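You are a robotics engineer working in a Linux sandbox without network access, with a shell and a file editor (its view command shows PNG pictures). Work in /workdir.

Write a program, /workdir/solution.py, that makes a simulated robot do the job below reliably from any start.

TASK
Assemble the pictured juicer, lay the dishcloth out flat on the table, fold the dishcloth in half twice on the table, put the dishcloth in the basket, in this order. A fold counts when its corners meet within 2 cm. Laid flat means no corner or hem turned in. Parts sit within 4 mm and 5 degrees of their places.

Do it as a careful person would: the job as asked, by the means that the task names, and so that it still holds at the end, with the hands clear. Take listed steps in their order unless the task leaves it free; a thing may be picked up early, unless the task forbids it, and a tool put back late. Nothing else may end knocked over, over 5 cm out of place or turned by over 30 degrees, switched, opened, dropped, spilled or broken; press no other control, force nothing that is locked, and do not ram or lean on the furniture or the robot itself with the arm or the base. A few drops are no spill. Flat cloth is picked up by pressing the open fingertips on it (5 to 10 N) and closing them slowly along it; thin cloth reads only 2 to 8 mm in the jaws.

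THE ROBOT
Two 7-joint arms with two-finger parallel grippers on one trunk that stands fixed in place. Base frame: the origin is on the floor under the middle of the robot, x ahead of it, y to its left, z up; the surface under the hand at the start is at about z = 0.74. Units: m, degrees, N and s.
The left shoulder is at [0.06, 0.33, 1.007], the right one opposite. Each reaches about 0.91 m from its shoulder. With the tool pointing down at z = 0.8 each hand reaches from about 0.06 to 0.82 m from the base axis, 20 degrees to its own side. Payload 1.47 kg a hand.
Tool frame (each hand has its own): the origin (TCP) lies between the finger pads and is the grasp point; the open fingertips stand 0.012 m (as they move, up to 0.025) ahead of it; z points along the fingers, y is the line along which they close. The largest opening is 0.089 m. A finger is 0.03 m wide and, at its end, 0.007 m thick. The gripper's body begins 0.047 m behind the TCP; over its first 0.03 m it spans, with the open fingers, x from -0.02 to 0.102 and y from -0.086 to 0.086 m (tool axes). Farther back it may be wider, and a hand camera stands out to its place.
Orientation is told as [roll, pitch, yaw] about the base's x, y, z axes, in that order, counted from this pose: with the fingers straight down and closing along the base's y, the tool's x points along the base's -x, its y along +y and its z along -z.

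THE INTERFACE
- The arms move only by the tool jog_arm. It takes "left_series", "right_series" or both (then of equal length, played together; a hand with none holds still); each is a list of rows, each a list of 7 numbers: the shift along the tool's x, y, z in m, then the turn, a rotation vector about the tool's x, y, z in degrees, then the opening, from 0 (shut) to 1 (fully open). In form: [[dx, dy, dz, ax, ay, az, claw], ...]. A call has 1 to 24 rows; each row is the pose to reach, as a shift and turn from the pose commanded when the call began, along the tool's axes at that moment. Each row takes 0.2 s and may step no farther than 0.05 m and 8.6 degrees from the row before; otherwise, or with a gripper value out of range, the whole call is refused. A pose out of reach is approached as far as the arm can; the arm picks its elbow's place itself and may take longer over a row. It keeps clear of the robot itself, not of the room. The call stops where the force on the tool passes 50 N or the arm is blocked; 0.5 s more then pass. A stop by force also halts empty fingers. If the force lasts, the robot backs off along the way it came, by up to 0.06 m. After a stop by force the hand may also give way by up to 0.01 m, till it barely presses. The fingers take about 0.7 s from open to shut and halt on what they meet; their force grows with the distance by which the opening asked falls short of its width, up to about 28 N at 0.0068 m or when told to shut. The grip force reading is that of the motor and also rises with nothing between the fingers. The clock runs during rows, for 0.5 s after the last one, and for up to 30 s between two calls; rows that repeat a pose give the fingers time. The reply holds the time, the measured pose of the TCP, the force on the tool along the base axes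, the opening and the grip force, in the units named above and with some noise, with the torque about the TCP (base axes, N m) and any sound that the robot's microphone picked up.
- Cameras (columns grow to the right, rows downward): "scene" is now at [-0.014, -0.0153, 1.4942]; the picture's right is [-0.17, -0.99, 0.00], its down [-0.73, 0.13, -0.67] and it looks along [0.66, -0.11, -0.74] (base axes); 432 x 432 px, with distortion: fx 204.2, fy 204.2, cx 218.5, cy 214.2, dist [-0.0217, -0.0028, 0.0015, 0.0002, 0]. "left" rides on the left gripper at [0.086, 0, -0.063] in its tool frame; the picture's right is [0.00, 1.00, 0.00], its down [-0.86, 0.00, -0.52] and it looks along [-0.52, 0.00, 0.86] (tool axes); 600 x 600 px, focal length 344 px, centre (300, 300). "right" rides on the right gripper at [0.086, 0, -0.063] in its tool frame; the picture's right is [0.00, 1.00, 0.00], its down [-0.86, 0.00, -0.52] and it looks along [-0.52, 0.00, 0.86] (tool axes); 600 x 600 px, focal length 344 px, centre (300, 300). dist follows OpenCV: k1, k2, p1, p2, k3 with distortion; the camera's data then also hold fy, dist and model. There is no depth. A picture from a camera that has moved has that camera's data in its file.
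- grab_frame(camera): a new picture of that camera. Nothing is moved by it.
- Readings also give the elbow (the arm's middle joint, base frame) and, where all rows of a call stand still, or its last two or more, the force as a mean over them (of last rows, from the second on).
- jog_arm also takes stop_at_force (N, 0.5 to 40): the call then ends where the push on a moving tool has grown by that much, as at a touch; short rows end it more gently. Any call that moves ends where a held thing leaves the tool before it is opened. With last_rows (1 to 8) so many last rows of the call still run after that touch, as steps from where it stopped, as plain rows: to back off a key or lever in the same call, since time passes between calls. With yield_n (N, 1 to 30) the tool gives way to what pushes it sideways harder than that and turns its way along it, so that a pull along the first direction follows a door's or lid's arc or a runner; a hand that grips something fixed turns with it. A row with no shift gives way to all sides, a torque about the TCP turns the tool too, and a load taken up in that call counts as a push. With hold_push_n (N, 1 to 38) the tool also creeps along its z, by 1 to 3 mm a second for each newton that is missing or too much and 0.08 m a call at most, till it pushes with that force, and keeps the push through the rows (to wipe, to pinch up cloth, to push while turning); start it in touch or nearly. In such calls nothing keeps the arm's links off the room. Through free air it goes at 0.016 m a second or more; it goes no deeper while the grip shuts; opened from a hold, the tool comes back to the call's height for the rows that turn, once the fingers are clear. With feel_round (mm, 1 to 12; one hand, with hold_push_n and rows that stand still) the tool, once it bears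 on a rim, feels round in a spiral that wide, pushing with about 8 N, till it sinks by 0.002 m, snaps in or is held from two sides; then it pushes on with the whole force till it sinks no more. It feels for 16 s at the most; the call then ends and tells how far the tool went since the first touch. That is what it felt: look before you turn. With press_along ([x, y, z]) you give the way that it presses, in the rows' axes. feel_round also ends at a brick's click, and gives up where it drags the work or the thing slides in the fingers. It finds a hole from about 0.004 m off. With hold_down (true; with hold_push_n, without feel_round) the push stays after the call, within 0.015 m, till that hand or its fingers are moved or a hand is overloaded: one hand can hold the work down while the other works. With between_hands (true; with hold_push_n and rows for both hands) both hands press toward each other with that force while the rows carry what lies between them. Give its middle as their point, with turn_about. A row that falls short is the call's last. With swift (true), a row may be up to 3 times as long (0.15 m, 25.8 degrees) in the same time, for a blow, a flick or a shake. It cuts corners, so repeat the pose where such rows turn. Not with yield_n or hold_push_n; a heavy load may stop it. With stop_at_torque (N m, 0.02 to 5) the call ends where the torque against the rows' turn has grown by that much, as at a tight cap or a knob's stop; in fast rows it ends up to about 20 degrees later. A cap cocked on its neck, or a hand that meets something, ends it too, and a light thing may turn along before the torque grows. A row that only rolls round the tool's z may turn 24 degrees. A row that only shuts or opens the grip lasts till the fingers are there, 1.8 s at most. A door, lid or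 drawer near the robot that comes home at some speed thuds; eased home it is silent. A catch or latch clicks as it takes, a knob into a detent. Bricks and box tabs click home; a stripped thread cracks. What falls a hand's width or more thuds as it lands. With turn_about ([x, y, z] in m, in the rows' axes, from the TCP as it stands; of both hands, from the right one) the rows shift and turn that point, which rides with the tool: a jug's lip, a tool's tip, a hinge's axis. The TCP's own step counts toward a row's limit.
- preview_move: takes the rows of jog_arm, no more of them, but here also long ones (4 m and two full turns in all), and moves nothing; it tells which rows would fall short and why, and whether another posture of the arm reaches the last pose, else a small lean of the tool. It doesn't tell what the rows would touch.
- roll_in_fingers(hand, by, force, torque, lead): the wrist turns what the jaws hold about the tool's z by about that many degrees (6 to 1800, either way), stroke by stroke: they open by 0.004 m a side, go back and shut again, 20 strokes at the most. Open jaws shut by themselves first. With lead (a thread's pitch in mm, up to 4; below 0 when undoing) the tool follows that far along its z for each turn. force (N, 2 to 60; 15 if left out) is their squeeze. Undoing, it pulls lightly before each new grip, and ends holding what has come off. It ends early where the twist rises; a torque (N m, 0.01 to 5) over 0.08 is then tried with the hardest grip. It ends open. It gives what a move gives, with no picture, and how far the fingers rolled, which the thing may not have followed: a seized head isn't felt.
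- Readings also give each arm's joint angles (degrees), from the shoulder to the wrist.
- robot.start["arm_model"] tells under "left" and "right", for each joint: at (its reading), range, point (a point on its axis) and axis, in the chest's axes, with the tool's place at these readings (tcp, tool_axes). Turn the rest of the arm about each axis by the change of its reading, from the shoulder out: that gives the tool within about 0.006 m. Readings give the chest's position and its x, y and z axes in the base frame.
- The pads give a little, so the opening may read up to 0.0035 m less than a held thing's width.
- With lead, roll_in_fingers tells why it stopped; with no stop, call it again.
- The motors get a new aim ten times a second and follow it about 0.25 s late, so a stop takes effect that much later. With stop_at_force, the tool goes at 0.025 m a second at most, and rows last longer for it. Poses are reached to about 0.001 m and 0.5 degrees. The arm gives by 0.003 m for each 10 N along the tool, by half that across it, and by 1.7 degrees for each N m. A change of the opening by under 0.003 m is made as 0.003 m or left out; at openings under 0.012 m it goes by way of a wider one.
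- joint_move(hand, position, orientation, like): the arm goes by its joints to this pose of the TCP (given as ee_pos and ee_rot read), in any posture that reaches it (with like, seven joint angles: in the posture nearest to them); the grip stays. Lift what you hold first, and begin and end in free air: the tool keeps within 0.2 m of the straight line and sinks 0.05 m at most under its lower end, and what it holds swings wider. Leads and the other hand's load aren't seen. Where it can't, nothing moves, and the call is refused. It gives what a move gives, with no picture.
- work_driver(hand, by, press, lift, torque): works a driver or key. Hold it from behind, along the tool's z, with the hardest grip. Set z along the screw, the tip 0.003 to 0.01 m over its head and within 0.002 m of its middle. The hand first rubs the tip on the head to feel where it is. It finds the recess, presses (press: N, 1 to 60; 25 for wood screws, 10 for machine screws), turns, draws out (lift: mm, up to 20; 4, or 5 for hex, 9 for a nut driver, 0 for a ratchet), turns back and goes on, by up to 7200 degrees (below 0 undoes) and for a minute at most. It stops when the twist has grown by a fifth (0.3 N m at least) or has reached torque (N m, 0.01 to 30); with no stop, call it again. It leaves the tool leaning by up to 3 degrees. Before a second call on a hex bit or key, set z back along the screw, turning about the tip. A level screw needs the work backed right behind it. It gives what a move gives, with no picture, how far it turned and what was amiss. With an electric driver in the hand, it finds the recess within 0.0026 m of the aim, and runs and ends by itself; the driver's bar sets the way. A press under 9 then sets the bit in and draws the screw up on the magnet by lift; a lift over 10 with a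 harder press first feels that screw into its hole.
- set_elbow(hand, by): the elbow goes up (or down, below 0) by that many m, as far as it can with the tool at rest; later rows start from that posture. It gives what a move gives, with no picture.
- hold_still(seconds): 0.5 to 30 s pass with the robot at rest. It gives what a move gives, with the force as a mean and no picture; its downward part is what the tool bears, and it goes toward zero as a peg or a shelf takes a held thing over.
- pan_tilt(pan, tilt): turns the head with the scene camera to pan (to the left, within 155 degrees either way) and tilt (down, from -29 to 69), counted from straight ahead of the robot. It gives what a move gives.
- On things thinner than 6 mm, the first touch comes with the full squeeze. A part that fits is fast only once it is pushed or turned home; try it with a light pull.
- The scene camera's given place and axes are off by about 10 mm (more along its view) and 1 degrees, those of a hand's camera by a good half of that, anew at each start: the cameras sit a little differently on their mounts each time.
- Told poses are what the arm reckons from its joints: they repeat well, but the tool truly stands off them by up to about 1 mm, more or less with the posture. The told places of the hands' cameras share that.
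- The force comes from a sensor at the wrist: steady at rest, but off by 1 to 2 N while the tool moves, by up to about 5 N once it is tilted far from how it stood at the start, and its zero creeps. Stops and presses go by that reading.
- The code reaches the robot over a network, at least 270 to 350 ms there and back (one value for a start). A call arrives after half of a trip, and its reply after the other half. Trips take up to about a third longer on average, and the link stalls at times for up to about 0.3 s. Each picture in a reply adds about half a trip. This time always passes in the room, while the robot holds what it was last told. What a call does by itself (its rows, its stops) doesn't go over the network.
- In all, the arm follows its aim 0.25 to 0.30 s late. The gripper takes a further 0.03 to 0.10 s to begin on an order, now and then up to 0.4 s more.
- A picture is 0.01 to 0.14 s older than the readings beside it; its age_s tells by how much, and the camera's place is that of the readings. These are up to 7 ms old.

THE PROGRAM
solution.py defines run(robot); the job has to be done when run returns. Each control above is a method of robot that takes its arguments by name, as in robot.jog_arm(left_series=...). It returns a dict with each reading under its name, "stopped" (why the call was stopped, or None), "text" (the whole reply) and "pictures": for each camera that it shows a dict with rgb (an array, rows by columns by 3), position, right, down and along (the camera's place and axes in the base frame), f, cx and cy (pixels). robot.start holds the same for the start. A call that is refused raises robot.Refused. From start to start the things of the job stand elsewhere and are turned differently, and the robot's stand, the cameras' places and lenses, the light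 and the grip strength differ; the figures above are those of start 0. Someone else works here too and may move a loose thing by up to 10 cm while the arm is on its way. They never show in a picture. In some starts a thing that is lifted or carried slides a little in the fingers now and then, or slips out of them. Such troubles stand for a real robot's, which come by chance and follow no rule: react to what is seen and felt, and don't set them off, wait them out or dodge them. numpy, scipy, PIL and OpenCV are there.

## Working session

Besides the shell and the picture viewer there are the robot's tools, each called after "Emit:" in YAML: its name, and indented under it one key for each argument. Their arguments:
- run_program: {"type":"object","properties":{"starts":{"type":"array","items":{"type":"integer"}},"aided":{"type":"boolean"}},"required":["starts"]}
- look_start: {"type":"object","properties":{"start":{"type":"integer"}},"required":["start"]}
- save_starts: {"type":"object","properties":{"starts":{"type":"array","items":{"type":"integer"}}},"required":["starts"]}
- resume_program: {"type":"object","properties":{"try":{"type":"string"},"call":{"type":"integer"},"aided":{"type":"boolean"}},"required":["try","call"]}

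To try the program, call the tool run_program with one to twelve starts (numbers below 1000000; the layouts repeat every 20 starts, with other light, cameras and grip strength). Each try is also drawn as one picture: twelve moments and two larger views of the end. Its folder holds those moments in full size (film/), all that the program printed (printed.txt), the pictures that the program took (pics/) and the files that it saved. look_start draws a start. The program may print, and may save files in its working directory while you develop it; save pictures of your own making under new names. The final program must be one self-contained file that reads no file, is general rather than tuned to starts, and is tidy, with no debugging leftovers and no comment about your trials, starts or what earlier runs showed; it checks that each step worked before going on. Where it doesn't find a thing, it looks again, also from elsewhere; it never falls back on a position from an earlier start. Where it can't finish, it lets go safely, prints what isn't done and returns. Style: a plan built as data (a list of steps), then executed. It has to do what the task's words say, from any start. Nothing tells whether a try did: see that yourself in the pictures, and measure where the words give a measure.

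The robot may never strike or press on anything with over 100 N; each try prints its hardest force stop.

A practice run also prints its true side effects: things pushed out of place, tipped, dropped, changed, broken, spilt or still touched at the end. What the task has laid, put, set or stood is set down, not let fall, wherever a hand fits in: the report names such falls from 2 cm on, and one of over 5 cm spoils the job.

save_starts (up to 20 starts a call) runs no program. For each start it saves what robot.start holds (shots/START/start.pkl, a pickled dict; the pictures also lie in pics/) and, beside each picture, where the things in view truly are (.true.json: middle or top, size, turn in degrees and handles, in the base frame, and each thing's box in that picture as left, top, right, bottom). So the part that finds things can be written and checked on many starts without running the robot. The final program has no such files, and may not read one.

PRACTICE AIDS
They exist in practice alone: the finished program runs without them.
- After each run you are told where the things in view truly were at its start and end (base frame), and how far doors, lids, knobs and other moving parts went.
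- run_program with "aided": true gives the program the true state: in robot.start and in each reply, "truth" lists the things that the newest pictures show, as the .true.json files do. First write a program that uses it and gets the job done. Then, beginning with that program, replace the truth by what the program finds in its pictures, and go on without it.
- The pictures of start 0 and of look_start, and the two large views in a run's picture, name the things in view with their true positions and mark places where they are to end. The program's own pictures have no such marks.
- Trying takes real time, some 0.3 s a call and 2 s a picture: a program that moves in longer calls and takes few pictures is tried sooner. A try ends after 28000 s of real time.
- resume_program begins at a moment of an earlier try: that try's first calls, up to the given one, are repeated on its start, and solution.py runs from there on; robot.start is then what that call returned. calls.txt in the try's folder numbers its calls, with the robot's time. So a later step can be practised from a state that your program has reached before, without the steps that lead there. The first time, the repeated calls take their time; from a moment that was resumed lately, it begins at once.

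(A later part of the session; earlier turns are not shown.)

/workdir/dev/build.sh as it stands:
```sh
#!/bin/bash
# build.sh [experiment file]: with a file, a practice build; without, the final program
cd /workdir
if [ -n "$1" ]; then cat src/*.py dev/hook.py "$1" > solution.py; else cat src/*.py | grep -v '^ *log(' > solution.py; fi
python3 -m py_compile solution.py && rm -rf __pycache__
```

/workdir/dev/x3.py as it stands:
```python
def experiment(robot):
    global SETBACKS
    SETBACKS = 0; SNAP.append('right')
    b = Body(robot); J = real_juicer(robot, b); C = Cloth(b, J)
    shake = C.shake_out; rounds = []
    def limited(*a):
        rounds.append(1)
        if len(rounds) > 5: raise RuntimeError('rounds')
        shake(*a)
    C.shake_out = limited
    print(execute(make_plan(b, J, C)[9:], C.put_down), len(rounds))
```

```bash
cd /workdir; sed -n 1,290p src/e_cloth.py
```

```text
# ---------------------------------------------------------------- handling the cloth

PINCH_OPENING = 0.042
PINCH_FORCE = 8
PINCH_PITCHES = (0, 6, -6, 12, -12, 18, -18)
PINCH_DEPTHS = (-0.005, 0.002)
CORNER_INSETS = (0.011, 0.024, 0.04, 0.055)
FLAP = PINCH_OPENING + PINCH_DEPTHS[0]
JUICER_SHAPE = ((0.095, TABLE + 0.11), (0.068, TABLE + 0.15), (0.03, TABLE + 0.18))
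SHELF_FRONT = 0.27
HANG_HEIGHT = TABLE + 0.39
TRAILS = {"left": ((0.15, -0.27), (0.15, -0.03)), "right": ((0.15, -0.43), (0.15, -0.03))}
RIDGE_INSET = 0.016
RIDGE_RISE = ((-0.03, 0.056), (-0.06, 0.104), (-0.09, 0.136), (-0.12, 0.147))
RIDGE_FALL = ((-0.075, 0.13), (-0.035, 0.102), (-0.005, 0.065), (0.015, 0.028), (0.025, 0.012))
SLIDE_OPENING = 0.05
SLIDE_INSET = 0.095
BESIDE_BASE = -0.53
OVERHANG = 0.027
SCOOP_LEAN = 45
SCOOP_PATH = ((-0.06, 0.03), (-0.06, -0.04), (-0.007, -0.04), (-0.006, 0.0))


@dataclass(frozen=True)
class Pinch:
    """The open hand's pose on the cloth, and how it shifts as the fingers shut."""
    tool: np.ndarray
    draw: np.ndarray


def hem_pinch(hem, inward, yaw, depth, pitch):
    """A pinch that draws the outer finger in from `depth` inside a hem, at a yaw near the given one."""
    yaw += wrap(bearing(across(inward)) - yaw, 180)
    tool = tips_at(hem + (depth + PINCH_OPENING / 2) * inward, TABLE + FINGER_WIDTH / 2 * abs(toward(pitch)[1]),
                   yaw, pitch * toward(yaw) + 2 * inward, PINCH_OPENING)
    return Pinch(tool, PINCH_OPENING / 2 * inward)


def tips_of(tool, opening=0.0):
    """A tool's pose, moved to the middle between its fingertips."""
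    return tool + np.r_[tip_ahead(opening) * axes_of(tool)[:, 2], 0, 0, 0]


def laying_curve(drop, room, power=1.4):
    """How far back and how high a hand passes so that hanging cloth comes to lie behind it.

    What `room` there is beyond the cloth's `drop` goes into drawing it along, first and last.
    """
    angles, last = np.linspace(0, math.pi / 2, 15), np.clip((room - drop) / 2, 0, 0.025)
    run = min(room, drop)
    curve = np.c_[last + run * (1 - np.sin(angles) ** (2 / power)), (drop - 0.02) * np.cos(angles) ** (2 / power)]
    return np.vstack([(room, curve[0, 1]), curve, (0, 0)])


class Cloth:
    """The dishcloth, its basket, and both hands' work on them."""

    def __init__(self, body, juicer):
        self.body, self.juicer = body, juicer
        self.outline = self.basket = self.edge = self.end = None
        self.pinches, self.tried = {}, []

    # Looking

    def search(self):
        """Find the cloth, the basket and the table's near right corner from high above."""
        self.body.park("left")
        views = survey(self.body, "right", CLOTH_SURVEY)
        self.basket = find_basket(views, (0.75, -0.3), (0.22, 0.25))
        self.edge, self.end = table_corner(views)
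        log("table", self.edge, self.end)
        self.outline = Outline(views, (0.45, -0.3), step=0.002)

    def views_of(self, xy, *stations):
        """Pictures by the right hand from stations (shift, slant), with the left hand out of the way."""
        if self.body.aim["left"][1] < 0.3:
            self.body.park("left")
        tools = [viewpoint(np.r_[xy + shift, TABLE], 0.46, 180, slant) for shift, slant in stations]
        return self.body.survey("right", map(self.body.arms["right"].nearest, tools))

    def look(self):
        """Measure the cloth's outline from two sides; look farther afield if it is not to be seen."""
        for _ in range(3):
            views = self.views_of(self.outline.centre, ((-0.1, -0.08), 15), ((-0.1, 0.08), 31))
            try:
                self.outline = Outline(views, self.outline.centre)
            except Trouble:
                self.search()
                continue
            log("look", SPY.outline(self.outline))
            if self.outline.whole:
                return self.outline
        raise Trouble("the dishcloth is not to be seen as a whole")

    def basket_views(self):
        return self.views_of(self.basket.centre, ((0, -0.08), -10), ((0, 0.08), -15))

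    def corner_below(self, hand, corner):
        """A corner as the hovering hand sees it, or None if it is no longer about there."""
        try:
            seen = Outline([self.body.look(hand)], corner.place, half=0.1).same_as(corner)
        except Trouble:
            return None
        log("below", hand, corner.place, seen and (seen.place, round(seen.quality, 2)), SPY.cloth())
        return seen

    # Pinching

    def clearance(self, tool, opening):
        """The hand's distance from the juicer, the basket and the shelf at the table's end."""
        points = hand_points(tool, opening)
        radial = np.linalg.norm(points[:, :2] - self.juicer.seen[STAND].foot[:2], axis=1)
        gaps = [np.maximum(radial - radius, points[:, 2] - top) for radius, top in JUICER_SHAPE]
        gaps.append(np.maximum(self.basket.distance(points[:, :2]), points[:, 2] - BASKET_RIM - 0.005))
        gaps.append(np.maximum(points[:, 1] - self.end + 0.01, self.edge + SHELF_FRONT - points[:, 0]))
        return float(np.min(gaps))

    def plan_corner(self, hand, corner, yaw, depth=PINCH_DEPTHS[0]):
        """A pinch with room and reach on that side of a corner which runs along the yaw, or None."""
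        arm = self.body.arms[hand]
        hem, side = sorted((corner.onward, corner.backward), key=lambda way: -abs(way @ toward(yaw)))
        inward = across(hem) * np.sign(across(hem) @ side)
        for deeper, inset, pitch in itertools.product((0, 0.01, 0.02), CORNER_INSETS, PINCH_PITCHES):
            if pitch * toward(yaw) @ hem > 0:
                inset += 0.01  # The fingertips touch with that edge alone which is next to the corner.
            pinch = hem_pinch(corner.place + inset * hem, inward, yaw, depth + deeper, pitch)
            if (not arm.strain(pinch.tool) and not arm.strain(shifted(pinch.tool, z=0.08))
                    and self.clearance(pinch.tool, PINCH_OPENING) > 0.004 and self.body.reaches(hand, pinch.tool)):
                return pinch
        return None

    def hover(self, hand, tool, opening=PINCH_OPENING, elbow_out=0.0):
        body, level = self.body, self.juicer.level()
        if elbow_out:
            body.swing(hand, body.arms[hand].nearest(at_height(tool, level + 0.05)), elbow_out)
        body.travel(hand, shifted(tool, z=0.08), level, opening)

    def pinch(self, pinches):
        """Press the open fingertips on the cloth and shut them slowly; tell whether they all hold it."""
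        body, shares = self.body, np.r_[np.zeros(7), np.linspace(0, 1, 12)]
        self.pinches.update(pinches)
        body.follow({hand: [shifted(pinch.tool, z=0.04), shifted(pinch.tool, z=0.012)]
                     for hand, pinch in pinches.items()}, step=0.02)
        body.follow({hand: [np.r_[shifted(body.aim[hand], share * pinch.draw), (1 - share) * PINCH_OPENING]
                            for share in shares] for hand, pinch in pinches.items()},
                    wait=2, hold_push_n=PINCH_FORCE, press_along=(-UP @ axes_of(body.aim[min(pinches)])).tolist())
        for _ in range(2):
            if not body.follow({hand: [np.r_[shifted(pinch.tool, pinch.draw, 0.012), 0]]
                                for hand, pinch in pinches.items()}, wait=1):
                break
        log("pinched", [(hand, body.width(hand)) for hand in pinches], SPY.cloth())
        if all(map(self.holds, pinches)):
            return True
        body.follow({hand: [np.r_[body.aim[hand], PINCH_OPENING]] for hand in pinches}, wait=3)
        body.follow({hand: [shifted(pinch.tool, z=0.08)] for hand, pinch in pinches.items()})
        return False

    def holds(self, hand):
        return self.body.opening[hand] == 0 and 0.0007 < self.body.width(hand) < 0.02

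    def take_corner(self, hand, corner, yaw, elbow_out=0.0):
        """Look at a corner from close by and pinch it."""
        pinch, seen = self.plan_corner(hand, corner, yaw), corner
        if pinch:
            self.hover(hand, pinch.tool, elbow_out=elbow_out)
        for depth in PINCH_DEPTHS:
            seen = pinch and self.corner_below(hand, seen)
            pinch = seen and self.plan_corner(hand, seen, yaw, depth)
            if pinch and self.pinch({hand: pinch}):
                return
        raise Trouble(f"the {hand} hand has not got hold of the dishcloth")

    # Carrying

    def tips(self, hand):
        return tips_of(self.body.aim[hand])

    def holding_pose(self, hand, tips):
        return self.body.arms[hand].leaning(tips[:2], tips[2], tips[5], tips[3:5])

    def carry(self, ways, **options):
        """Lead the fingertips that hold the cloth through poses."""
        self.body.follow({hand: [self.holding_pose(hand, tips) for tips in way] for hand, way in ways.items()},
                         **options)
        stopped = str(self.body.reading["stopped"])
        if not all(map(self.holds, ways)) or "left the tool" in stopped:
            raise Trouble("the dishcloth has slipped from a hand")
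        if "blocked" in stopped or "passed its limit" in stopped:
            raise Trouble("a hand is held up with the dishcloth")

    def hem_ways(self, span, direction, middles):
        """Both hands' ways as they hold a hem that runs in a direction; one behind the other, they lean apart."""
        ways = {"left": [], "right": []}
        for *middle, z in middles:
            apart = ramp(direction, -90, -20) * ramp(z, TABLE + 0.06, TABLE + 0.28)
            near, far = (middle + side * span / 2 * toward(direction) for side in (-1, 1))
            ways["left"].append(pose(near, z, direction + 180, (0, -60 * apart * ramp(-near[1], 0.02, 0.35))))
            ways["right"].append(pose(far, z, direction + 180, (15 * apart, 30 * apart)))
        return ways

    def smooth_out(self, outwards):
        """Let go by pressing on the table and pushing the hem outward with the leading finger."""
        body, shares = self.body, np.r_[np.zeros(4), np.linspace(0, 1, 12)]
        body.follow({hand: [np.r_[shifted(body.aim[hand], opening / 2 * way), opening]
                            for opening in shares * PINCH_OPENING] for hand, way in outwards.items()},
                    wait=1, hold_push_n=4)
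        body.follow({hand: [shifted(body.aim[hand], z=0.06)] for hand in outwards}, step=0.015)
        log("released", SPY.cloth())

    def let_go(self, ways, opening, stroke=0.0):
        """Open with the trailing finger still, so that what was held tips over, and stroke that flat."""
        body = self.body
        body.follow({hand: [np.r_[shifted(body.aim[hand], shift * way), opening]
                            for shift in (opening / 2, opening / 2 + stroke)] for hand, way in ways.items()}, step=0.004)
        body.follow({hand: [shifted(body.aim[hand], z=0.06)] for hand in ways}, step=0.02)
        log("released", SPY.cloth())

    def outward(self, hand):
        """Where the side of the hand is that was outside the hem as it pinched."""
        pinch = self.pinches[hand]
        return -toward(bearing(pinch.draw) + self.body.aim[hand][5] - pinch.tool[5])

    def put_down(self):
        """Trail what the hands still hold onto the table, and let go of it."""
        body, holding = self.body, list(filter(self.holds, HANDS))
        for hand in HANDS:
            if hand not in holding:
                body.grip(hand, max(body.opening[hand], PINCH_OPENING))
                body.park(hand)
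        if len(holding) == 1 and self.tips(*holding)[2] > TABLE + 0.1:
            self.trail(*holding)
        for hand in holding:
            self.lead(hand, pose(self.tips(hand), TABLE + 0.008, body.aim[hand][5]))
        for hand in holding:
            body.grip(hand, PINCH_OPENING)
            body.move(hand, shifted(body.aim[hand], z=0.06), step=0.02)
        log("released", SPY.cloth())

    def lead(self, hand, *way):
        """Lead one hand's fingertips through poses, or as near to them as it gets."""
        self.body.move(hand, *(self.body.arms[hand].nearest(self.holding_pose(hand, tips)) for tips in way), step=0.03)

    def trail(self, hand):
        """Draw the cloth that hangs from one hand out on the table."""
        start, end = (self.place() + shift for shift in TRAILS[hand])
        yaw, way = self.body.aim[hand][5], unit(end - start)
        self.lead(hand, *(pose(end - back * way, TABLE + 0.008 + up, yaw)
                          for back, up in laying_curve(0.4, length(end - start))))

    # Spreading

    def place(self):
        """The near left corner of the place where the cloth is to lie."""
        return np.array([self.edge + 0.012, min(self.juicer.seen[STAND].foot[1] - 0.125, -0.04)])

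    def sides(self):
        """Pairs of spots that may share a hem, each with its merit."""
        corners = self.outline.corners
        for (count, first), (other, second) in itertools.permutations(enumerate(corners), 2):
            way = unit(second.place - first.place)
            facing = ramp(min(first.onward @ way, -second.backward @ way), 0.3, 0.8)
            yield first, second, facing * (1.0 if (other - count) % len(corners) == 1 else 0.5)
        for corner, sense in itertools.product(corners, (1, -1)):
            for spot in self.outline.hem_from(corner, sense):
                yield corner, spot, 0.35 * ramp(length(spot.place - corner.place), 0.05, 0.3)

    def best_side(self):
        """The two spots that most surely share a hem and that the hands can take, the left hand's first.

        The far long hem is preferred: laid down at the near side, it is turned over and can be stroked flat.
        """
        choices = []
        for *pair, merit in self.sides():
            left, right = sorted(pair, key=lambda spot: spot.place @ toward(-45))
            places, apart = np.r_[left.place, right.place], length(left.place - right.place)
            merit *= left.quality * right.quality * ramp(apart, 0.14, 0.2) * ramp(apart, 0.45, 0.41)
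            if apart > 0.33 and (self.outline.centre - left.place) @ across(right.place - left.place) < 0:
                merit *= 3
            choices.append((merit * 0.5 ** sum(length(places - each) < 0.06 for each in self.tried), left, right))
        for merit, left, right in sorted(choices, key=lambda choice: -choice[0]):
            yaw = bearing(right.place - left.place) + 180
            if merit > 0.004 and self.plan_corner("left", left, yaw) and self.plan_corner("right", right, yaw):
                log("side", round(merit, 3), left.place, left.sense, right.place, right.sense)
                self.tried.append(np.r_[left.place, right.place])
                return left, right
        return None

    def span(self):
```

```bash
cd /workdir; sed -n 290,540p src/e_cloth.py
```

```text
    def span(self):
        return length(self.tips("right")[:3] - self.tips("left")[:3])

    def tension(self):
        """How hard the hem pulls the hands together."""
        self.body.reading = self.body.robot.hold_still(seconds=0.5)
        return (self.body.force("left") - self.body.force("right")) @ unit(
            self.tips("right")[:3] - self.tips("left")[:3]) / 2

    def hang(self, direction):
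        """Lift the cloth by both hands and draw its hem taut; tell how far apart they are."""
        middle, span = np.r_[self.place() + (0.17, -0.12), HANG_HEIGHT], min(self.span() - 0.01, 0.3)
        away = (-0.05 * (self.basket.distance(self.outline.points).min() < 0.01), 0)
        self.carry({hand: [at_height(shifted(self.tips(hand), away), TABLE + up) for up in (0.03, 0.1)] + way
                    for hand, way in self.hem_ways(span, direction, [middle]).items()}, step=0.03, wait=3)
        slack = self.tension()
        log("hung", span, slack, SPY.cloth())
        for _ in range(5):
            self.carry(self.hem_ways(0.42, direction, [middle]), stop_at_force=3, step=0.01)
            pull = self.tension() - slack
            log("stretched", self.span(), pull, SPY.cloth())
            if pull > 1 or self.span() > 0.41:
                break
        return self.span() - pull / 600 - 0.002

    def shake_out(self, left, right):
        """Take the cloth by two spots of a hem, let it hang and lay it down again."""
        direction = bearing(right.place - left.place)
        crowded = direction > -70 or length(right.place - left.place) < 0.3
        self.take_corner("right", right, direction + 180, elbow_out=0.18 * crowded)
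        if crowded:
            tips = self.tips("right")
            self.carry({"right": [pose(tips, TABLE + 0.03, tips[5], (0, 30 * ramp(tips[1] - self.end, 0.1, 0.25)))]})
        self.take_corner("left", left, direction + 180)
        span = self.hang(np.clip(direction, -90, -20))
        direction, way, (long, wide) = ((0, toward(90), CLOTH_SIZE) if span < 0.31
                                        else (-90, toward(180), CLOTH_SIZE[::-1]))
        end = np.r_[self.place() + wide / 2 * toward(direction) - FLAP * way, TABLE + 0.008]
        most = long + 0.05 if direction else min(long + 0.05, end[1] - self.end - 0.1)
        for room in np.arange(most, long - 0.15, -0.01):
            middles = [end + np.r_[-back * way, up] for back, up in laying_curve(long - FLAP, room)]
            ways = self.hem_ways(span, direction, [middles[0] + 0.04 * UP, *middles])
            if not self.body.arms["left"].strain(self.holding_pose("left", ways["left"][0])):
                break
        self.carry({hand: way[:1] for hand, way in ways.items()}, step=0.03, wait=4)
        log("over", room, SPY.cloth())
        self.carry({hand: way[1:] for hand, way in ways.items()}, step=0.045)
        log("laid", SPY.cloth())
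        if direction and self.outward("right") @ way < 0:
            self.let_go(dict.fromkeys(HANDS, way), PINCH_OPENING, FLAP + 0.016)
        else:
            self.smooth_out(dict.fromkeys(HANDS, way))

    def draw_out(self):
        """Lift the cloth with the right hand, by a corner if one can be had, and trail it onto the table."""
        for corner in sorted(self.outline.corners, key=lambda corner: -corner.quality):
            yaw = 180 + wrap(bearing(corner.onward), 180)
            if self.plan_corner("right", corner, yaw):
                log("draw", corner.place)
                self.take_corner("right", corner, yaw)
                self.carry({"right": [at_height(self.tips("right"), HANG_HEIGHT)]}, step=0.03)
                return self.put_down()
        raise Trouble("no corner of the dishcloth can be taken")

    def make_room(self):
        """Look at the basket, and slide it back as far as it stands in the flat cloth's place."""
        self.basket = find_basket(self.basket_views(), self.basket.centre, 0.13)
        lack = self.place()[0] + CLOTH_SIZE[1] + 0.03 - self.basket.front()
        if lack > 0.015:
            log("nudge", lack)
            tool = tips_at(self.basket.centre, BASKET_FLOOR, self.basket.yaw + 270, opening=0.08)
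            self.hover("right", tool, 0.08)
            self.drag(tool, [pose((lack, 0), 0, 0)], PINCH_FORCE)
            self.basket = find_basket(self.basket_views(), self.basket.centre, 0.13)

    def spread(self):
        """Shake the cloth out until it is seen to lie flat."""
        self.look()
        for _ in range(14):
            side = self.best_side()
            try:
                self.shake_out(*side) if side else self.draw_out()
            except Trouble:
                log("SLIP", sys.exc_info()[1])
                self.put_down()
            self.make_room()
            outline = self.look()
            if outline.is_rectangle(CLOTH_SIZE, 0.014, 0.01) and min(corner.quality for corner in outline.quad) > 0.4:
                return
        raise Trouble("the dishcloth does not lie flat")

    # Folding

    def fold_lengthwise(self):
        """Pinch up the middle line with both hands, let the halves hang and lay them down together."""
        left, right = self.outline.ends(toward(-90))
        along = unit(right - left)
        away, yaw = across(along), bearing(-along)
        spots = {"right": right - RIDGE_INSET * along, "left": left + RIDGE_INSET * along}
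        pinches = {hand: Pinch(tips_at(spot, TABLE, yaw, opening=PINCH_OPENING), np.zeros(2))
                   for hand, spot in spots.items()}
        for hand, pinch in pinches.items():
            if self.clearance(pinch.tool, PINCH_OPENING) < 0.004:
                raise Trouble("there is no room beside the dishcloth")
            self.hover(hand, pinch.tool)
            if not self.outline.shows_in(self.body.look(hand)):
                raise Trouble("the dishcloth has moved")
        if not self.pinch(pinches):
            raise Trouble("the hands have not got hold of the dishcloth")
        for path, step, wait in ((RIDGE_RISE, 0.02, 5), (RIDGE_FALL, 0.0495, 1)):
            self.carry({hand: [pose(spot + out * away, TABLE + up, yaw) for out, up in path]
                        for hand, spot in spots.items()}, step=step, wait=wait)
            log("ridge", SPY.cloth())
        self.let_go(dict.fromkeys(HANDS, away), 0.03, 0.026)
        if not self.look().is_rectangle(CLOTH_SIZE / (1, 2), (0.016, 0.014), (0.012, 0.008)):
            raise Trouble("the corners of the first fold do not meet")

    def drag(self, tool, shifts, force):
        """Press the right hand's fingertips down at a pose and take along what lies under them."""
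        body = self.body
        body.move("right", shifted(tool, z=0.008), step=0.02)
        body.move("right", body.aim["right"], wait=9, hold_push_n=force)
        body.move("right", *(body.aim["right"] + shift for shift in shifts), step=0.012, hold_push_n=force)
        body.move("right", shifted(body.aim["right"], z=0.06))

    def slide(self, end, way, goal, goal_way):
        """Press on the folded cloth behind an end that points some way, and lead that end to a goal."""
        body, path = self.body, []
        start, stop = end - SLIDE_INSET * way, goal - SLIDE_INSET * goal_way
        twist = wrap(bearing(goal_way) - bearing(way))
        tool = tips_at(start, TABLE + 0.004, 90 + wrap(bearing(goal_way), 180) - twist, opening=SLIDE_OPENING)
        self.hover("right", tool, SLIDE_OPENING)
        if not self.outline.shows_in(body.look("right")):
            raise Trouble("the dishcloth has moved")
        for share in np.linspace(0, 1, 9)[1:]:
            place = start + share * (stop - start)
            rim = place + (self.outline.points - start) @ turn(-share * twist * UP)[:2, :2]
            back = sum(self.basket.distance(rim - (each, 0)).min() < 0.003 for each in np.arange(10) * 0.003) * 0.003
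            path.append(pose(place - start - (back, 0), 0, share * twist))
        self.drag(tool, path, 4)
        log("slid", SPY.cloth())

    def turn_to_edge(self):
        """Turn the strip until it lies straight, with its right end at the table's edge beside the base."""
        tail, head = self.outline.ends(toward(-90))
        long, goal = length(head - tail), np.array([self.edge - 0.008, max(BESIDE_BASE, self.end + 0.083)])
        lane = unit((long, max(goal[1], self.end + 0.11) - goal[1]))
        self.slide(head, unit(head - tail), goal - 0.01 * lane, -lane)
        self.outline.centre = goal + (long / 2, 0.03)
        for attempt in range(3):
            far_right, far_left = (corner.place for corner in self.look().quad[2:])
            if attempt and self.outline.is_rectangle((CLOTH_SIZE[1] / 2, long), 0.016, 0.012):
                return
            self.slide((far_left + far_right) / 2, across(unit(far_right - far_left)), goal + long * lane, lane)
        raise Trouble("the dishcloth does not lie straight at the table's edge")

    def jut_out(self):
        """Pull the near end over the table's edge; tell where the two ends are then."""
        tail, head = self.outline.ends(toward(180))
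        way = unit(head - tail)
        shift = way * (self.edge - OVERHANG - head[0]) / way[0]
        self.slide(head, way, head + shift, way)
        log("jut", tail + shift, head + shift)
        return tail + shift, head + shift

    def scoop(self, tail, head):
        """Take the end that juts out between the fingers, from below and above; tell how deep they hold it."""
        body, inward = self.body, unit(tail - head)
        brink = head + inward * (self.edge - head[0]) / inward[0]

        def jaws(low, opening):
            onward, up = low + opening / 2 * toward(SCOOP_LEAN)
            return np.r_[tips_at(brink + onward * inward, TABLE + up, bearing(inward) + 90, SCOOP_LEAN * inward,
                                 opening), opening]

        way = [jaws(low, 0.085) for low in SCOOP_PATH]
        body.travel("right", way[0][:6], TABLE + 0.16, 0.085)
        SPY.snap()
        if body.move("right", *way[1:], step=0.012):
            body.move("right", *way[1::-1], step=0.012)
            raise Trouble("the right hand is held up at the table's edge")
        body.move("right", *(jaws(SCOOP_PATH[-1], opening) for opening in np.linspace(0.085, 0, 10)), wait=3)
        log("scooped", body.width("right"), SPY.cloth())
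        SPY.snap()
        if not self.holds("right"):
            raise Trouble("the right hand has not got hold of the dishcloth")
        return length(brink - head) + SCOOP_PATH[-1][0]

    def fold_across(self):
        """Take one end at the table's edge and lay it over onto the other."""
        self.turn_to_edge()
        tail, head = self.jut_out()
        depth, inward = self.scoop(tail, head), unit(tail - head)
        start = self.tips("right")
        end = pose(tail - (depth - 0.002) * inward - 0.004 * across(inward), TABLE + 0.01, start[5], -15 * inward)
        self.carry({"right": [shifted(start + share * (end - start), z=0.12 * math.sin(share * math.pi) ** 0.8)
                              for share in (1 - np.cos(np.linspace(0, 3.14, 15)[1:])) / 2]}, step=0.02, wait=1)
        log("over", SPY.cloth())
        SPY.snap()
        self.let_go({"right": inward}, PINCH_OPENING)
        SPY.snap()
        self.outline.centre = (3 * tail + head) / 4
        if not self.look().is_rectangle(CLOTH_SIZE[::-1] / 2, (0.014, 0.016), (0.014, 0.008)):
            raise Trouble("the corners of the second fold do not meet")

    # Stowing

    def basket_way(self, depth):
        """Poses that trail the hanging cloth over the basket's right end, pitched no more than the reach needs."""
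        drop, arm = CLOTH_SIZE[0] / 2 - depth, self.body.arms["right"]
        for pitch in range(0, 42, 3):
            lengthwise, way = (toward(self.basket.yaw + 180 - angle) for angle in (0, pitch))
            end = self.basket.centre + (0.076 - depth) * lengthwise - (pitch / 2000, 0)
            hang = drop * toward(pitch)[0] + CLOTH_SIZE[1] / 4 * toward(pitch)[1]
            poses = [pose(end - back * way, BASKET_FLOOR + 0.015 + up, bearing(way) + 90, -pitch * across(way))
                     for back, up in laying_curve(hang + 0.004, 0.225)]
            poses[:1] = [shifted(poses[0], -0.02 * way, 0.05), poses[0]]
            if not any(arm.strain(tips_at(tips, tips[2], tips[5], tips[3:5])) for tips in poses):
                break
        log("basket way", pitch)
        return poses, way

    def stow(self):
        """Take the folded cloth by its creased end and lay it in the basket, trailing it over the rim."""
        self.basket = find_basket(self.basket_views(), self.basket.centre, 0.13)
        laying, way = self.basket_way(self.scoop(*self.jut_out()))
        start, rise = self.tips("right"), laying[0][2] - TABLE
        lifting = [pose(start[:2] + (back, 0), start[2] + up, start[5], start[3:5] * (1 - up / rise))
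                   for back, up in laying_curve(rise, 0.13)[::-1]]
        self.carry({"right": [*lifting, laying[0]]}, step=0.02, wait=3)
        log("over", SPY.cloth())
        SPY.snap()
        self.carry({"right": laying[1:]}, step=0.03)
        SPY.snap()
        self.let_go({"right": way}, 0.03, 0.01)
        SPY.snap()
        views = self.basket_views()
        self.basket, self.outline = find_basket(views, self.basket.centre, 0.05), Outline(views, self.basket.centre)
        log("look", SPY.outline(self.outline))
        log("stowed", self.basket.distance(self.outline.points).max())
        if self.basket.distance(self.outline.points).max() > 0.01:
            raise Trouble("the dishcloth is not in the basket")
```

```bash
cd /workdir; cat src/c_juicer.py; cat dev/sum.py
```

```text
# ---------------------------------------------------------------- assembling the juicer

@dataclass(frozen=True)
class Fitting:
    """How a part is taken and where it sits.

    The fingertips reach down to `tips` over its foot and `aside` from its axis, around a
    spot `width` thick.  Seated, its foot is `seat` over the foot of `base`, the part that
    centres it, and has `play` to either side.  It wedges in over the last `taper` of the way.
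    """
    part: Part
    base: Part
    seat: float
    tips: float
    width: float
    aside: float = 0.0
    play: float = 0.0
    taper: float = 0.0
    clicks: bool = False


CUP_TAPER = 4.5
HANDLE_BEARING = -90.0
PITCHES = (0, 7, -7, 14, -14)
PART_SURVEY = (((0.45, 0.3), 0.46, 40, 31), ((0.48, 0.25), 0.42, 90, 10), ((0.45, 0.35), 0.42, 180, 0),
               ((0.5, 0.1), 0.46, 180, -20), ((0.45, 0.15), 0.42, 260, 10))
CLOTH_SURVEY = (((0.36, -0.5), 0.42, 180, 0), ((0.45, -0.3), 0.42, 180, 0), ((0.6, -0.15), 0.47, 180, -25),
                ((0.5, -0.1), 0.42, 100, 10), ((0.5, -0.15), 0.42, 260, 10), ((0.55, -0.1), 0.48, 320, 31))


def survey(body, hand, stations):
    return body.survey(hand, [viewpoint((*xy, TABLE), *rest) for xy, *rest in stations])


def hand_points(tool, opening):
    """Points on the outside of the fingers and under the gripper's body."""
    body = itertools.product(np.linspace(-0.02, 0.102, 7), np.linspace(-0.05, 0.05, 5), [-0.047])
    return np.vstack([*finger_points(opening), *body]) @ axes_of(tool).T + tool[:3]


def carried(tool, start, end, twist=0.0):
    """The tool pose that takes a held part from one sighting to another, twisted on its axis."""
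    change = end.axes @ turn(twist * UP) @ start.axes.T
    return pose_of(end.foot + change @ (tool[:3] - start.foot), change @ axes_of(tool))


class Juicer:
    """The parts, where they were last seen, and the left hand's work on them."""

    def __init__(self, body):
        self.body = body
        self.seen, self.homes, self.stack, self.views = {}, {}, [STAND], []
        self.handle = HANDLE_BEARING

    # Looking

    def search(self):
        """Find the stand and the loose parts from high above."""
        self.body.park("right")
        self.views, taken = survey(self.body, "left", PART_SURVEY), []
        for part in PARTS:
            if part is STAND or part not in self.stack:
                seen = scan_rings(part, self.views, np.array([0.5, 0.22, TRAY]), (0.3, 0.44), 0.002, taken)
                log("search", part.name, seen, SPY.foot(part))
                if seen.score > 0.5 or part not in self.seen:
                    taken.append((seen.foot, part.radius))
                    self.note(part, replace(seen, foot=np.r_[seen.foot[:2], support(part, self.views, seen)]))

    def note(self, part, seen):
        """Remember where a part is; the parts that are assembled move together."""
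        shift = np.r_[(seen.foot - self.seen.get(part, seen).foot)[:2], 0]
        if part in self.stack and length(shift) > 0.004:
            for other in self.stack:
                self.seen[other] = replace(self.seen[other], foot=self.seen[other].foot + shift)
        self.seen[part] = seen
        if self.is_loose(part):
            self.homes[part] = seen

    def is_loose(self, part):
        return self.seen[part].foot[2] < TRAY + 0.002

    def from_above(self, part, rolls=(0, 45, -45, 90, -90)):
        """A picture from as straight above a part as the arm can get."""
        body, target = self.body, self.seen[part].foot + part.height * UP
        inward = body.arms["left"].heading(target) + 180
        for slant, roll in itertools.product((0, 15, 30), rolls):
            tool = viewpoint(target, 0.19, inward + roll, slant)
            if body.reaches("left", tool, at_height(tool, max(tool[2], self.level()))):
                self.travel(tool, FULL_OPENING)
                return body.look("left")
        raise Trouble(f"the {part.name} is out of reach")

    def true_up(self):
        """Shift the left camera's mount so that the stand is seen in one place from all sides."""
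        terms, feet = [], []
        for roll in (100, -100, 0):
            view = self.from_above(STAND, (roll, roll / 2, 0))
            seen = fit_rings(STAND, [view], scan_rings(STAND, [view], self.seen[STAND].foot, 0.008))
            terms.append(np.c_[np.eye(2), -view.axes[:2, :2]])
            feet.append(seen.foot[:2] - self.seen[STAND].foot[:2])
        terms, feet = np.vstack([*terms, np.diag([0, 0, 0.2, 0.2])]), np.r_[np.ravel(feet), np.zeros(4)]
        answer = np.linalg.lstsq(terms, feet)[0]
        log("true_up", answer, terms @ answer - feet)
        if abs(terms @ answer - feet).max() < 0.001:
            self.body.cameras["left"][0][:2] += answer[2:]

    def locate(self, part):
        """Measure a part from above; look farther afield if it has gone."""
        for _ in range(4):
            view, foot = self.from_above(part), self.seen[part].foot
            near = scan_rings(part, [view], foot, 0.008)
            log("locate", part.name, near, SPY.foot(part))
            if near.score > 0.58:
                self.note(part, fit_rings(part, [view], near))
                return view
            taken = [(seen.foot, other.radius) for other, seen in self.seen.items()
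                     if other is not part and not (part in self.stack and other in self.stack)]
            far = scan_rings(part, [view], foot, 0.14, 0.002, taken)
            log("  far", far)
            if far.score < 0.55:
                self.search()
            elif part in self.stack:
                self.note(part, far)
            else:
                self.note(part, replace(far, foot=np.r_[far.foot[:2], support(part, [view], far)]))
        raise Trouble(f"the {part.name} is not to be seen standing anywhere")

    # Moving

    def top(self, parts):
        return max(self.seen[part].foot[2] + part.height for part in parts)

    def level(self):
        """The height at which the empty hand clears all parts."""
        return self.top(self.seen) + 0.06

    def travel(self, goal, opening=None, hanging=0.0):
        """Take the left hand to a pose, over all the parts on the way."""
        self.body.travel("left", goal, self.level() + hanging, opening)

    def clearance(self, part, tool, opening):
        points, least = hand_points(tool, opening), 0.015
        for other, seen in self.seen.items():
            if other is not part:
                radius = 0.092 if other is CUP else other.radius
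                beside = np.linalg.norm(points[:, :2] - seen.foot[:2], axis=1) - radius
                least = min(least, np.maximum(beside, points[:, 2] - seen.foot[2] - other.height).min())
        return least

    def grasps(self, fitting, views):
        """Ways to take an upright part, as (side, yaw, lean, yaw at its seat)."""
        part, level = fitting.part, np.zeros(2)
        if part is CUP:
            handle = handle_bearing(views, self.seen[part])
            return [(handle + 180, handle + flip, toward(handle) * CUP_TAPER, HANDLE_BEARING + flip)
                    for flip in (-90, 90)]
        if part is SIEVE:
            tab = tab_bearing(views, self.seen[part])
            return [(side, side, level, self.handle + 180) for side in (tab, tab + 180)]
        return [(0, yaw, level, self.handle + 180) for yaw in range(0, 360, 15)]

    def choose_grasp(self, fitting, views, opening):
        """The reachable grasp with the most room, and the hand's yaw at the part's seat."""
        part, arm, choices = fitting.part, self.body.arms["left"], []
        for (side, yaw, lean, seat_yaw), pitch in itertools.product(self.grasps(fitting, views), PITCHES):
            tips = fitting.tips + FINGER_WIDTH / 2 * abs(toward(pitch)[1])
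            tool = tips_at(fitting.aside * toward(side), tips, yaw, lean + pitch * toward(yaw), fitting.width)
            tool = carried(tool, Sighting(np.zeros(3)), self.seen[part])
            rolls = abs(arm.roll(tool)) + abs(arm.roll(pose(self.seen[STAND].foot, 0, seat_yaw)))
            camera_to_leaflet = max(0.3, -toward(yaw)[0]) * (part is SIEVE)
            merit = (self.clearance(part, tool, opening) - 0.02 * camera_to_leaflet - 1e-5 * rolls
                     - 0.001 * abs(pitch))
            choices.append((merit, tool, seat_yaw))
        for _, tool, seat_yaw in sorted(choices, key=lambda choice: -choice[0]):
            if self.body.reaches("left", tool, at_height(tool, self.level() + fitting.tips)):
                return tool, seat_yaw
        raise Trouble(f"the {part.name} is out of reach")

    def holds(self, fitting):
        return -0.0033 < self.body.width("left") - fitting.width < 0.0022

    def let_go(self, fitting, seen):
        body = self.body
        body.grip("left", fitting.width + 0.008, rows=2)
        self.seen[fitting.part] = seen
        body.move("left", at_height(body.aim["left"], seen.foot[2] + fitting.part.height + 0.045))

    def take(self, fitting):
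        """Grasp a part and lift it; tell how it is held, or None if that has not worked."""
        body, part = self.body, fitting.part
        above = self.locate(part)
        seen, opening = self.seen[part], fitting.width + (0.022 if fitting.width < 0.02 else 0.014)
        tool, _ = self.choose_grasp(fitting, [above, *self.views], opening)
        self.travel(at_height(tool, seen.foot[2] + part.height + 0.085), FULL_OPENING)
        slanted = body.look("left")
        again = fit_rings(part, [slanted], seen)
        log("take", seen, again, SPY.foot(part))
        if again.score < 0.4 or length(again.foot - seen.foot) > 0.004:
            return None
        tool, seat_yaw = self.choose_grasp(fitting, [above, slanted], opening)
        body.settle("left", np.r_[at_height(tool, max(tool[2], seen.foot[2] + part.height + 0.034)), opening])
        if body.move("left", tool, stop_at_force=6):
            return None
        body.grip("left", 0, rows=4)
        if not self.holds(fitting):
            body.grip("left", opening)
            return None
        grasp = body.tool("left")
        if not fitting.aside:
            closing = axes_of(grasp)[:, 1]
            seen = replace(seen, foot=seen.foot - closing * (closing @ (seen.foot - grasp[:3])))
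        log("held", seen, SPY.foot(part))
        body.move("left", shifted(body.aim["left"], z=0.02), step=0.01)
        return grasp, seen, seat_yaw

    def seat_of(self, fitting):
        """Where a part belongs: on its base, and as near the stand's axis as its play allows."""
        foot = self.seen[fitting.base].foot + fitting.seat * UP
        off = (self.seen[STAND].foot - foot)[:2]
        return Sighting(foot + np.r_[unit(off) * min(length(off), fitting.play), 0])

    def lower(self, seat, force=4):
        """Lower the held part till it bears; tell how far short of its seat that is."""
        self.body.move("left", shifted(seat, z=-0.008), stop_at_force=force, step=0.003)
        return self.body.tool("left")[2] - seat[2]

    def insert(self, fitting, seat):
        """Lower the held part into its seat, feeling for it if it lands on a rim."""
        body, slack = self.body, 0.004 if fitting.clicks else 0.0025
        short = self.lower(seat)
        log("touch", round(short * 1000, 1), SPY.foot(fitting.part), SPY.foot(fitting.base))
        if slack < short < fitting.taper and self.holds(fitting):
            short = self.lower(seat, force=9)
            log("pushed", round(short * 1000, 1), SPY.foot(fitting.part), SPY.foot(fitting.base))
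        if slack < short < 0.03 and self.holds(fitting):
            body.move("left", body.aim["left"], wait=3, hold_push_n=9, feel_round=5)
            body.move("left", shifted(body.aim["left"], z=0.003))
            short = self.lower(at_height(body.aim["left"], seat[2]))
            log("felt", round(short * 1000, 1), SPY.foot(fitting.part), SPY.foot(fitting.base))
        return -0.004 < short < slack and self.holds(fitting)

    def put(self, fitting, grasp, held, seat_yaw):
        """Set the held part in its seat, or back where it stood if it does not go in."""
        body, goal = self.body, self.seat_of(fitting)
        seat = carried(grasp, held, goal, seat_yaw - grasp[5])
        over = shifted(seat, z=self.top(self.stack) - goal.foot[2] + 0.022)
        self.travel(over, hanging=fitting.tips)
        body.settle("left", over)
        if self.holds(fitting) and self.insert(fitting, seat):
            self.let_go(fitting, goal)
            return True
        if self.holds(fitting):
            home = self.homes[fitting.part]
            back = carried(grasp, held, home)
            self.travel(shifted(back, z=0.035), hanging=fitting.tips + 0.015)
            self.lower(back)
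            self.let_go(fitting, home)
        return False

    def press(self, fitting):
        """Press a part home with the shut fingertips; tell whether it is home."""
        body, seen = self.body, self.seen[fitting.part]
        tool = tips_at(seen.foot, seen.foot[2] + fitting.part.height, body.aim["left"][5])
        for force in (28, 36):
            self.travel(shifted(tool, z=0.03), 0.0)
            body.settle("left", shifted(tool, z=0.01))
            body.move("left", shifted(tool, z=-0.016), stop_at_force=force, step=0.002)
            clicked, short = body.heard_click(), body.tool("left")[2] - tool[2]
            log("press", round(short * 1000, 1), clicked, SPY.foot(fitting.part))
            body.move("left", shifted(tool, z=0.02))
            if clicked:
                return True
        return abs(short) < 0.002

    def sits(self, fitting):
        """Whether the part is seen level in its place."""
        part, goal = fitting.part, self.seen[fitting.base].foot + fitting.seat * UP
        view = self.from_above(part)
        seen = self.seen[part] = fit_rings(part, [view], scan_rings(part, [view], goal, 0.012))
        log("sits", seen, SPY.foot(part), "\n   fit5", fit_rings(part, [view], seen, 5))
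        if part is CUP:
            self.handle = handle_bearing([view], seen)
        if part in (SIEVE, LIME, LEMON):
            strainer = fit_rings(STRAINER, [view], self.seen[STRAINER])
            log("   strainer", strainer, SPY.foot(STRAINER))
            self.note(STRAINER, strainer)
            goal[:2] = strainer.foot[:2]
        return seen.score > 0.5 and length(seen.foot - goal) < 0.004

    def fit(self, fitting):
        """Put one part on the juicer."""
        log("=====", fitting.part.name)
        for attempt in range(6):
            if (attempt or fitting.base is STAND) and self.is_loose(fitting.part):
                self.locate(self.stack[-1])
            taken = self.take(fitting)
            if (taken and self.put(fitting, *taken) and (not fitting.clicks or self.press(fitting))
                    and self.sits(fitting)):
                self.stack.append(fitting.part)
                return
            log("RETRY", SPY.foot(fitting.part))
        raise Trouble(f"the {fitting.part.name} does not sit in its place")


FITTINGS = (
    Fitting(CUP, STAND, seat=0.016, tips=0.05, width=0.0056, aside=0.0507, taper=0.009),
    Fitting(STRAINER, CUP, seat=0.063, tips=0.006, width=0.01, play=0.001),
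    Fitting(SIEVE, STRAINER, seat=0.004, tips=0.007, width=0.004, aside=0.03, play=0.0005),
    Fitting(LIME, STRAINER, seat=0.004, tips=0.005, width=0.038, clicks=True),
    Fitting(LEMON, LIME, seat=0.0, tips=0.005, width=0.058),
    Fitting(DOME, STRAINER, seat=0.016, tips=0.0555, width=0.012, play=0.001),
    Fitting(GRIP, DOME, seat=0.0545, tips=0.006, width=0.029, clicks=True),
)
"""sum.py RUN [v]: per start, the true state of the cloth at the end of each step"""
import sys,re,glob,ast,itertools,numpy as np
def cloth(l):
    m=re.search(r"\('CLOTH', (\[\[.*?\]\]), ([\d.]+), ([\d.]+)\)",l)
    return m and (np.array(ast.literal_eval(m[1])),float(m[2]),float(m[3]))
def mm(v): return '/'.join(str(int(round(1000*x))) for x in v)
for d in sorted(glob.glob(f'/workdir/runs/{int(sys.argv[1]):03d}_start*'),key=lambda s:int(s.split('start')[1])):
    out=[]; n=0; step=''; last=None
    def close():
        if last is None: return
        c,o,top=last; D=sorted(np.linalg.norm(a-b) for a,b in itertools.combinations(c,2))
        if 'flat' in step: out.append(f"FLAT@{n} open {o} up {mm(c[:,2]-.741)} sides {mm(np.linalg.norm(c-np.roll(c,1,0),axis=1))}")
        elif 'once' in step: out.append(f"F1@{n} {mm(D[:2])}")
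        elif 'again' in step: out.append(f"F2@{n} {mm(D[-1:])}")
        elif 'put the' in step: out.append(f"IN@{n} {mm(D[-1:])}")
    for l in open(d+'/log.txt'):
        m=re.match(r'  #(\d+)',l)
        if m: n=int(m[1])
        if l.startswith('STEP'): close(); step=l; last=None
        if l.startswith('look') and cloth(l):
            last=cloth(l)
            if 'flat' in step: out.append(f'{last[1]}@{n}')
        if l.startswith('stretched'): s=float(l.split()[1])
        if l.startswith('over') and 'flat' in step: out.append(f'[{s:.3f}]')
        if l.startswith('draw'): out.append('draw')
        if l.startswith('scooped'): out.append(f"w{float(l.split()[1])*1000:.1f}")
        if l.startswith(('SLIP','TROUBLE')): out.append(f'!!@{n} '+l.strip()[:60])
        if l.startswith(('RuntimeError','ValueError','TypeError','IndexError','AttributeError','NameError','KeyError')): out.append('!!'+l.strip()[:80])
        if m and 'STOP' in l and 'STOP force' not in l and 'fit the' not in step: out.append(f'!@{n} '+l.split('STOP ')[1][:40].strip())
        if m and ('OOR' in l or 'would meet' in l): out.append(f'oor@{n}')
        if l.startswith('wall'): out.append(l.strip())
    print(d.split('start')[1],' '.join(out))
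```

```bash
cd /workdir; grep -h "STOP " runs/047_start5*/log.txt | sed 's/.*STOP //' | cut -c1-60 | sort | uniq -c | sort -rn | head -12; sed -i 's/SETBACKS = 0; SNAP/SETBACKS = 1; SNAP/; s/len(rounds) > 5/len(rounds) > 6/' dev/x3.py; dev/build.sh dev/x3.py
```

```text
      8 stopped in row 5 (right hand): force  
      6 stopped in row 5 (left hand): force  
      4 stopped in row 2 (right hand): force  
      4 stopped in row 2 (left hand): force  
      3 stopped in row 6 (left hand): force  
      3 stopped in row 3 (right hand): force  
      3 stopped in row 3 (left hand): force  
      2 stopped in row 4 (right hand): the arm was blocked (hand on 
      2 stopped in row 4 (left hand): force  
      2 stopped in row 2 (left hand): the held thing left the tool  
      1 stopped in row 6 (right hand): force  
      1 stopped in row 5 (right hand): the force on the tool passed 
```

```bash
cd /workdir; sed -i "s/'STOP force' not in l and/'STOP force' not in l and '): force' not in l and/" dev/sum.py; python3 dev/sum.py 47
```

```text
50 0.43@37 [0.275] 0.97@66 [0.371] 0.99@95 FLAT@95 open 0.99 up 12/10/0/5 sides 291/387/294/397 !!@115 TROUBLE the corners of the first fold do not meet wall 617 sim 301.6
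51 0.41@38 [0.239] 0.92@67 [0.373] 1.0@98 [0.379] 0.99@127 FLAT@127 open 0.99 up 1/0/1/5 sides 290/395/295/395 F1@147 7/10 w3.9 F2@199 10 w6.6 IN@229 15 wall 1343 sim 574.9
52 0.44@38 [0.240] 0.95@67 [0.354] oor@87 1.0@96 FLAT@96 open 1.0 up 5/9/0/6 sides 295/390/295/395 F1@116 4/12 w4.1 F2@168 4 w7.2 IN@198 23 wall 1087 sim 496.6
53 0.46@38 [0.255] 0.93@66 !@73 stopped in row 4 (right hand): the arm w !@80 stopped in row 2 (right hand): the arm w [0.358] oor@86 0.98@95 !@102 stopped in row 4 (right hand): the arm w !@109 stopped in row 3 (right hand): the arm w [0.382] oor@115 1.0@124 FLAT@124 open 1.0 up 6/0/0/5 sides 296/396/296/395 F1@144 6/10 !@162 stopped in row 2 (right hand): the held w3.5 !@186 stopped in row 5 (right hand): the force F2@196 118 w12.8 oor@218 IN@226 41 wall 1155 sim 544.2
54 0.43@38 [0.273] 0.95@67 !@87 stopped in row 13 (left hand): the force [0.349] 0.99@102 [0.383] !@121 stopped in row 18 (left hand): the held !!@121 SLIP the dishcloth has slipped from a hand 0.88@133 !!@143 SLIP the left hand has not got hold of the dishcloth 0.87@155 [0.201] 0.92@186 !!RuntimeError: rounds wall 1082 sim 469.8
55 0.39@37 !!@51 SLIP the right hand has not got hold of the dishcloth 0.42@61 [0.420] 0.56@90 [0.357] 0.48@119 [0.383] 0.87@150 [0.381] 0.99@179 FLAT@179 open 0.99 up 0/2/6/11 sides 296/395/295/392 F1@199 3/11 w3.6 F2@246 11 w6.4 IN@277 17 wall 1515 sim 680.3
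56 0.41@37 [0.268] 0.97@66 [0.376] 0.89@95 !@108 stopped in row 2 (left hand): the held t [0.381] 0.98@131 !@144 stopped in row 2 (left hand): the held t !!@153 SLIP the left hand has not got hold of the dishcloth 0.96@165 !!@186 SLIP the left hand has not got hold of the dishcloth 0.96@198 !!RuntimeError: rounds wall 1063 sim 456.3
57 0.42@37 [0.291] 0.99@68 [0.376] oor@88 1.0@97 FLAT@97 open 1.0 up 4/8/0/7 sides 295/392/296/397 F1@117 5/13 w4.1 F2@169 10 w6.5 IN@199 20 wall 1023 sim 461.0
58 0.46@38 [0.242] 0.89@67 [0.379] 0.96@96 [0.379] 1.0@125 FLAT@125 open 1.0 up 8/9/0/8 sides 295/392/293/396 F1@145 8/13 w3.6 F2@197 8 w6.7 IN@228 24 wall 1163 sim 525.8
59 0.45@37 [0.257] 0.94@66 [0.381] oor@86 0.95@95 [0.389] oor@121 0.82@130 [0.378] oor@156 0.82@165 [0.240] 0.85@194 !!RuntimeError: rounds wall 1108 sim 484.3
```

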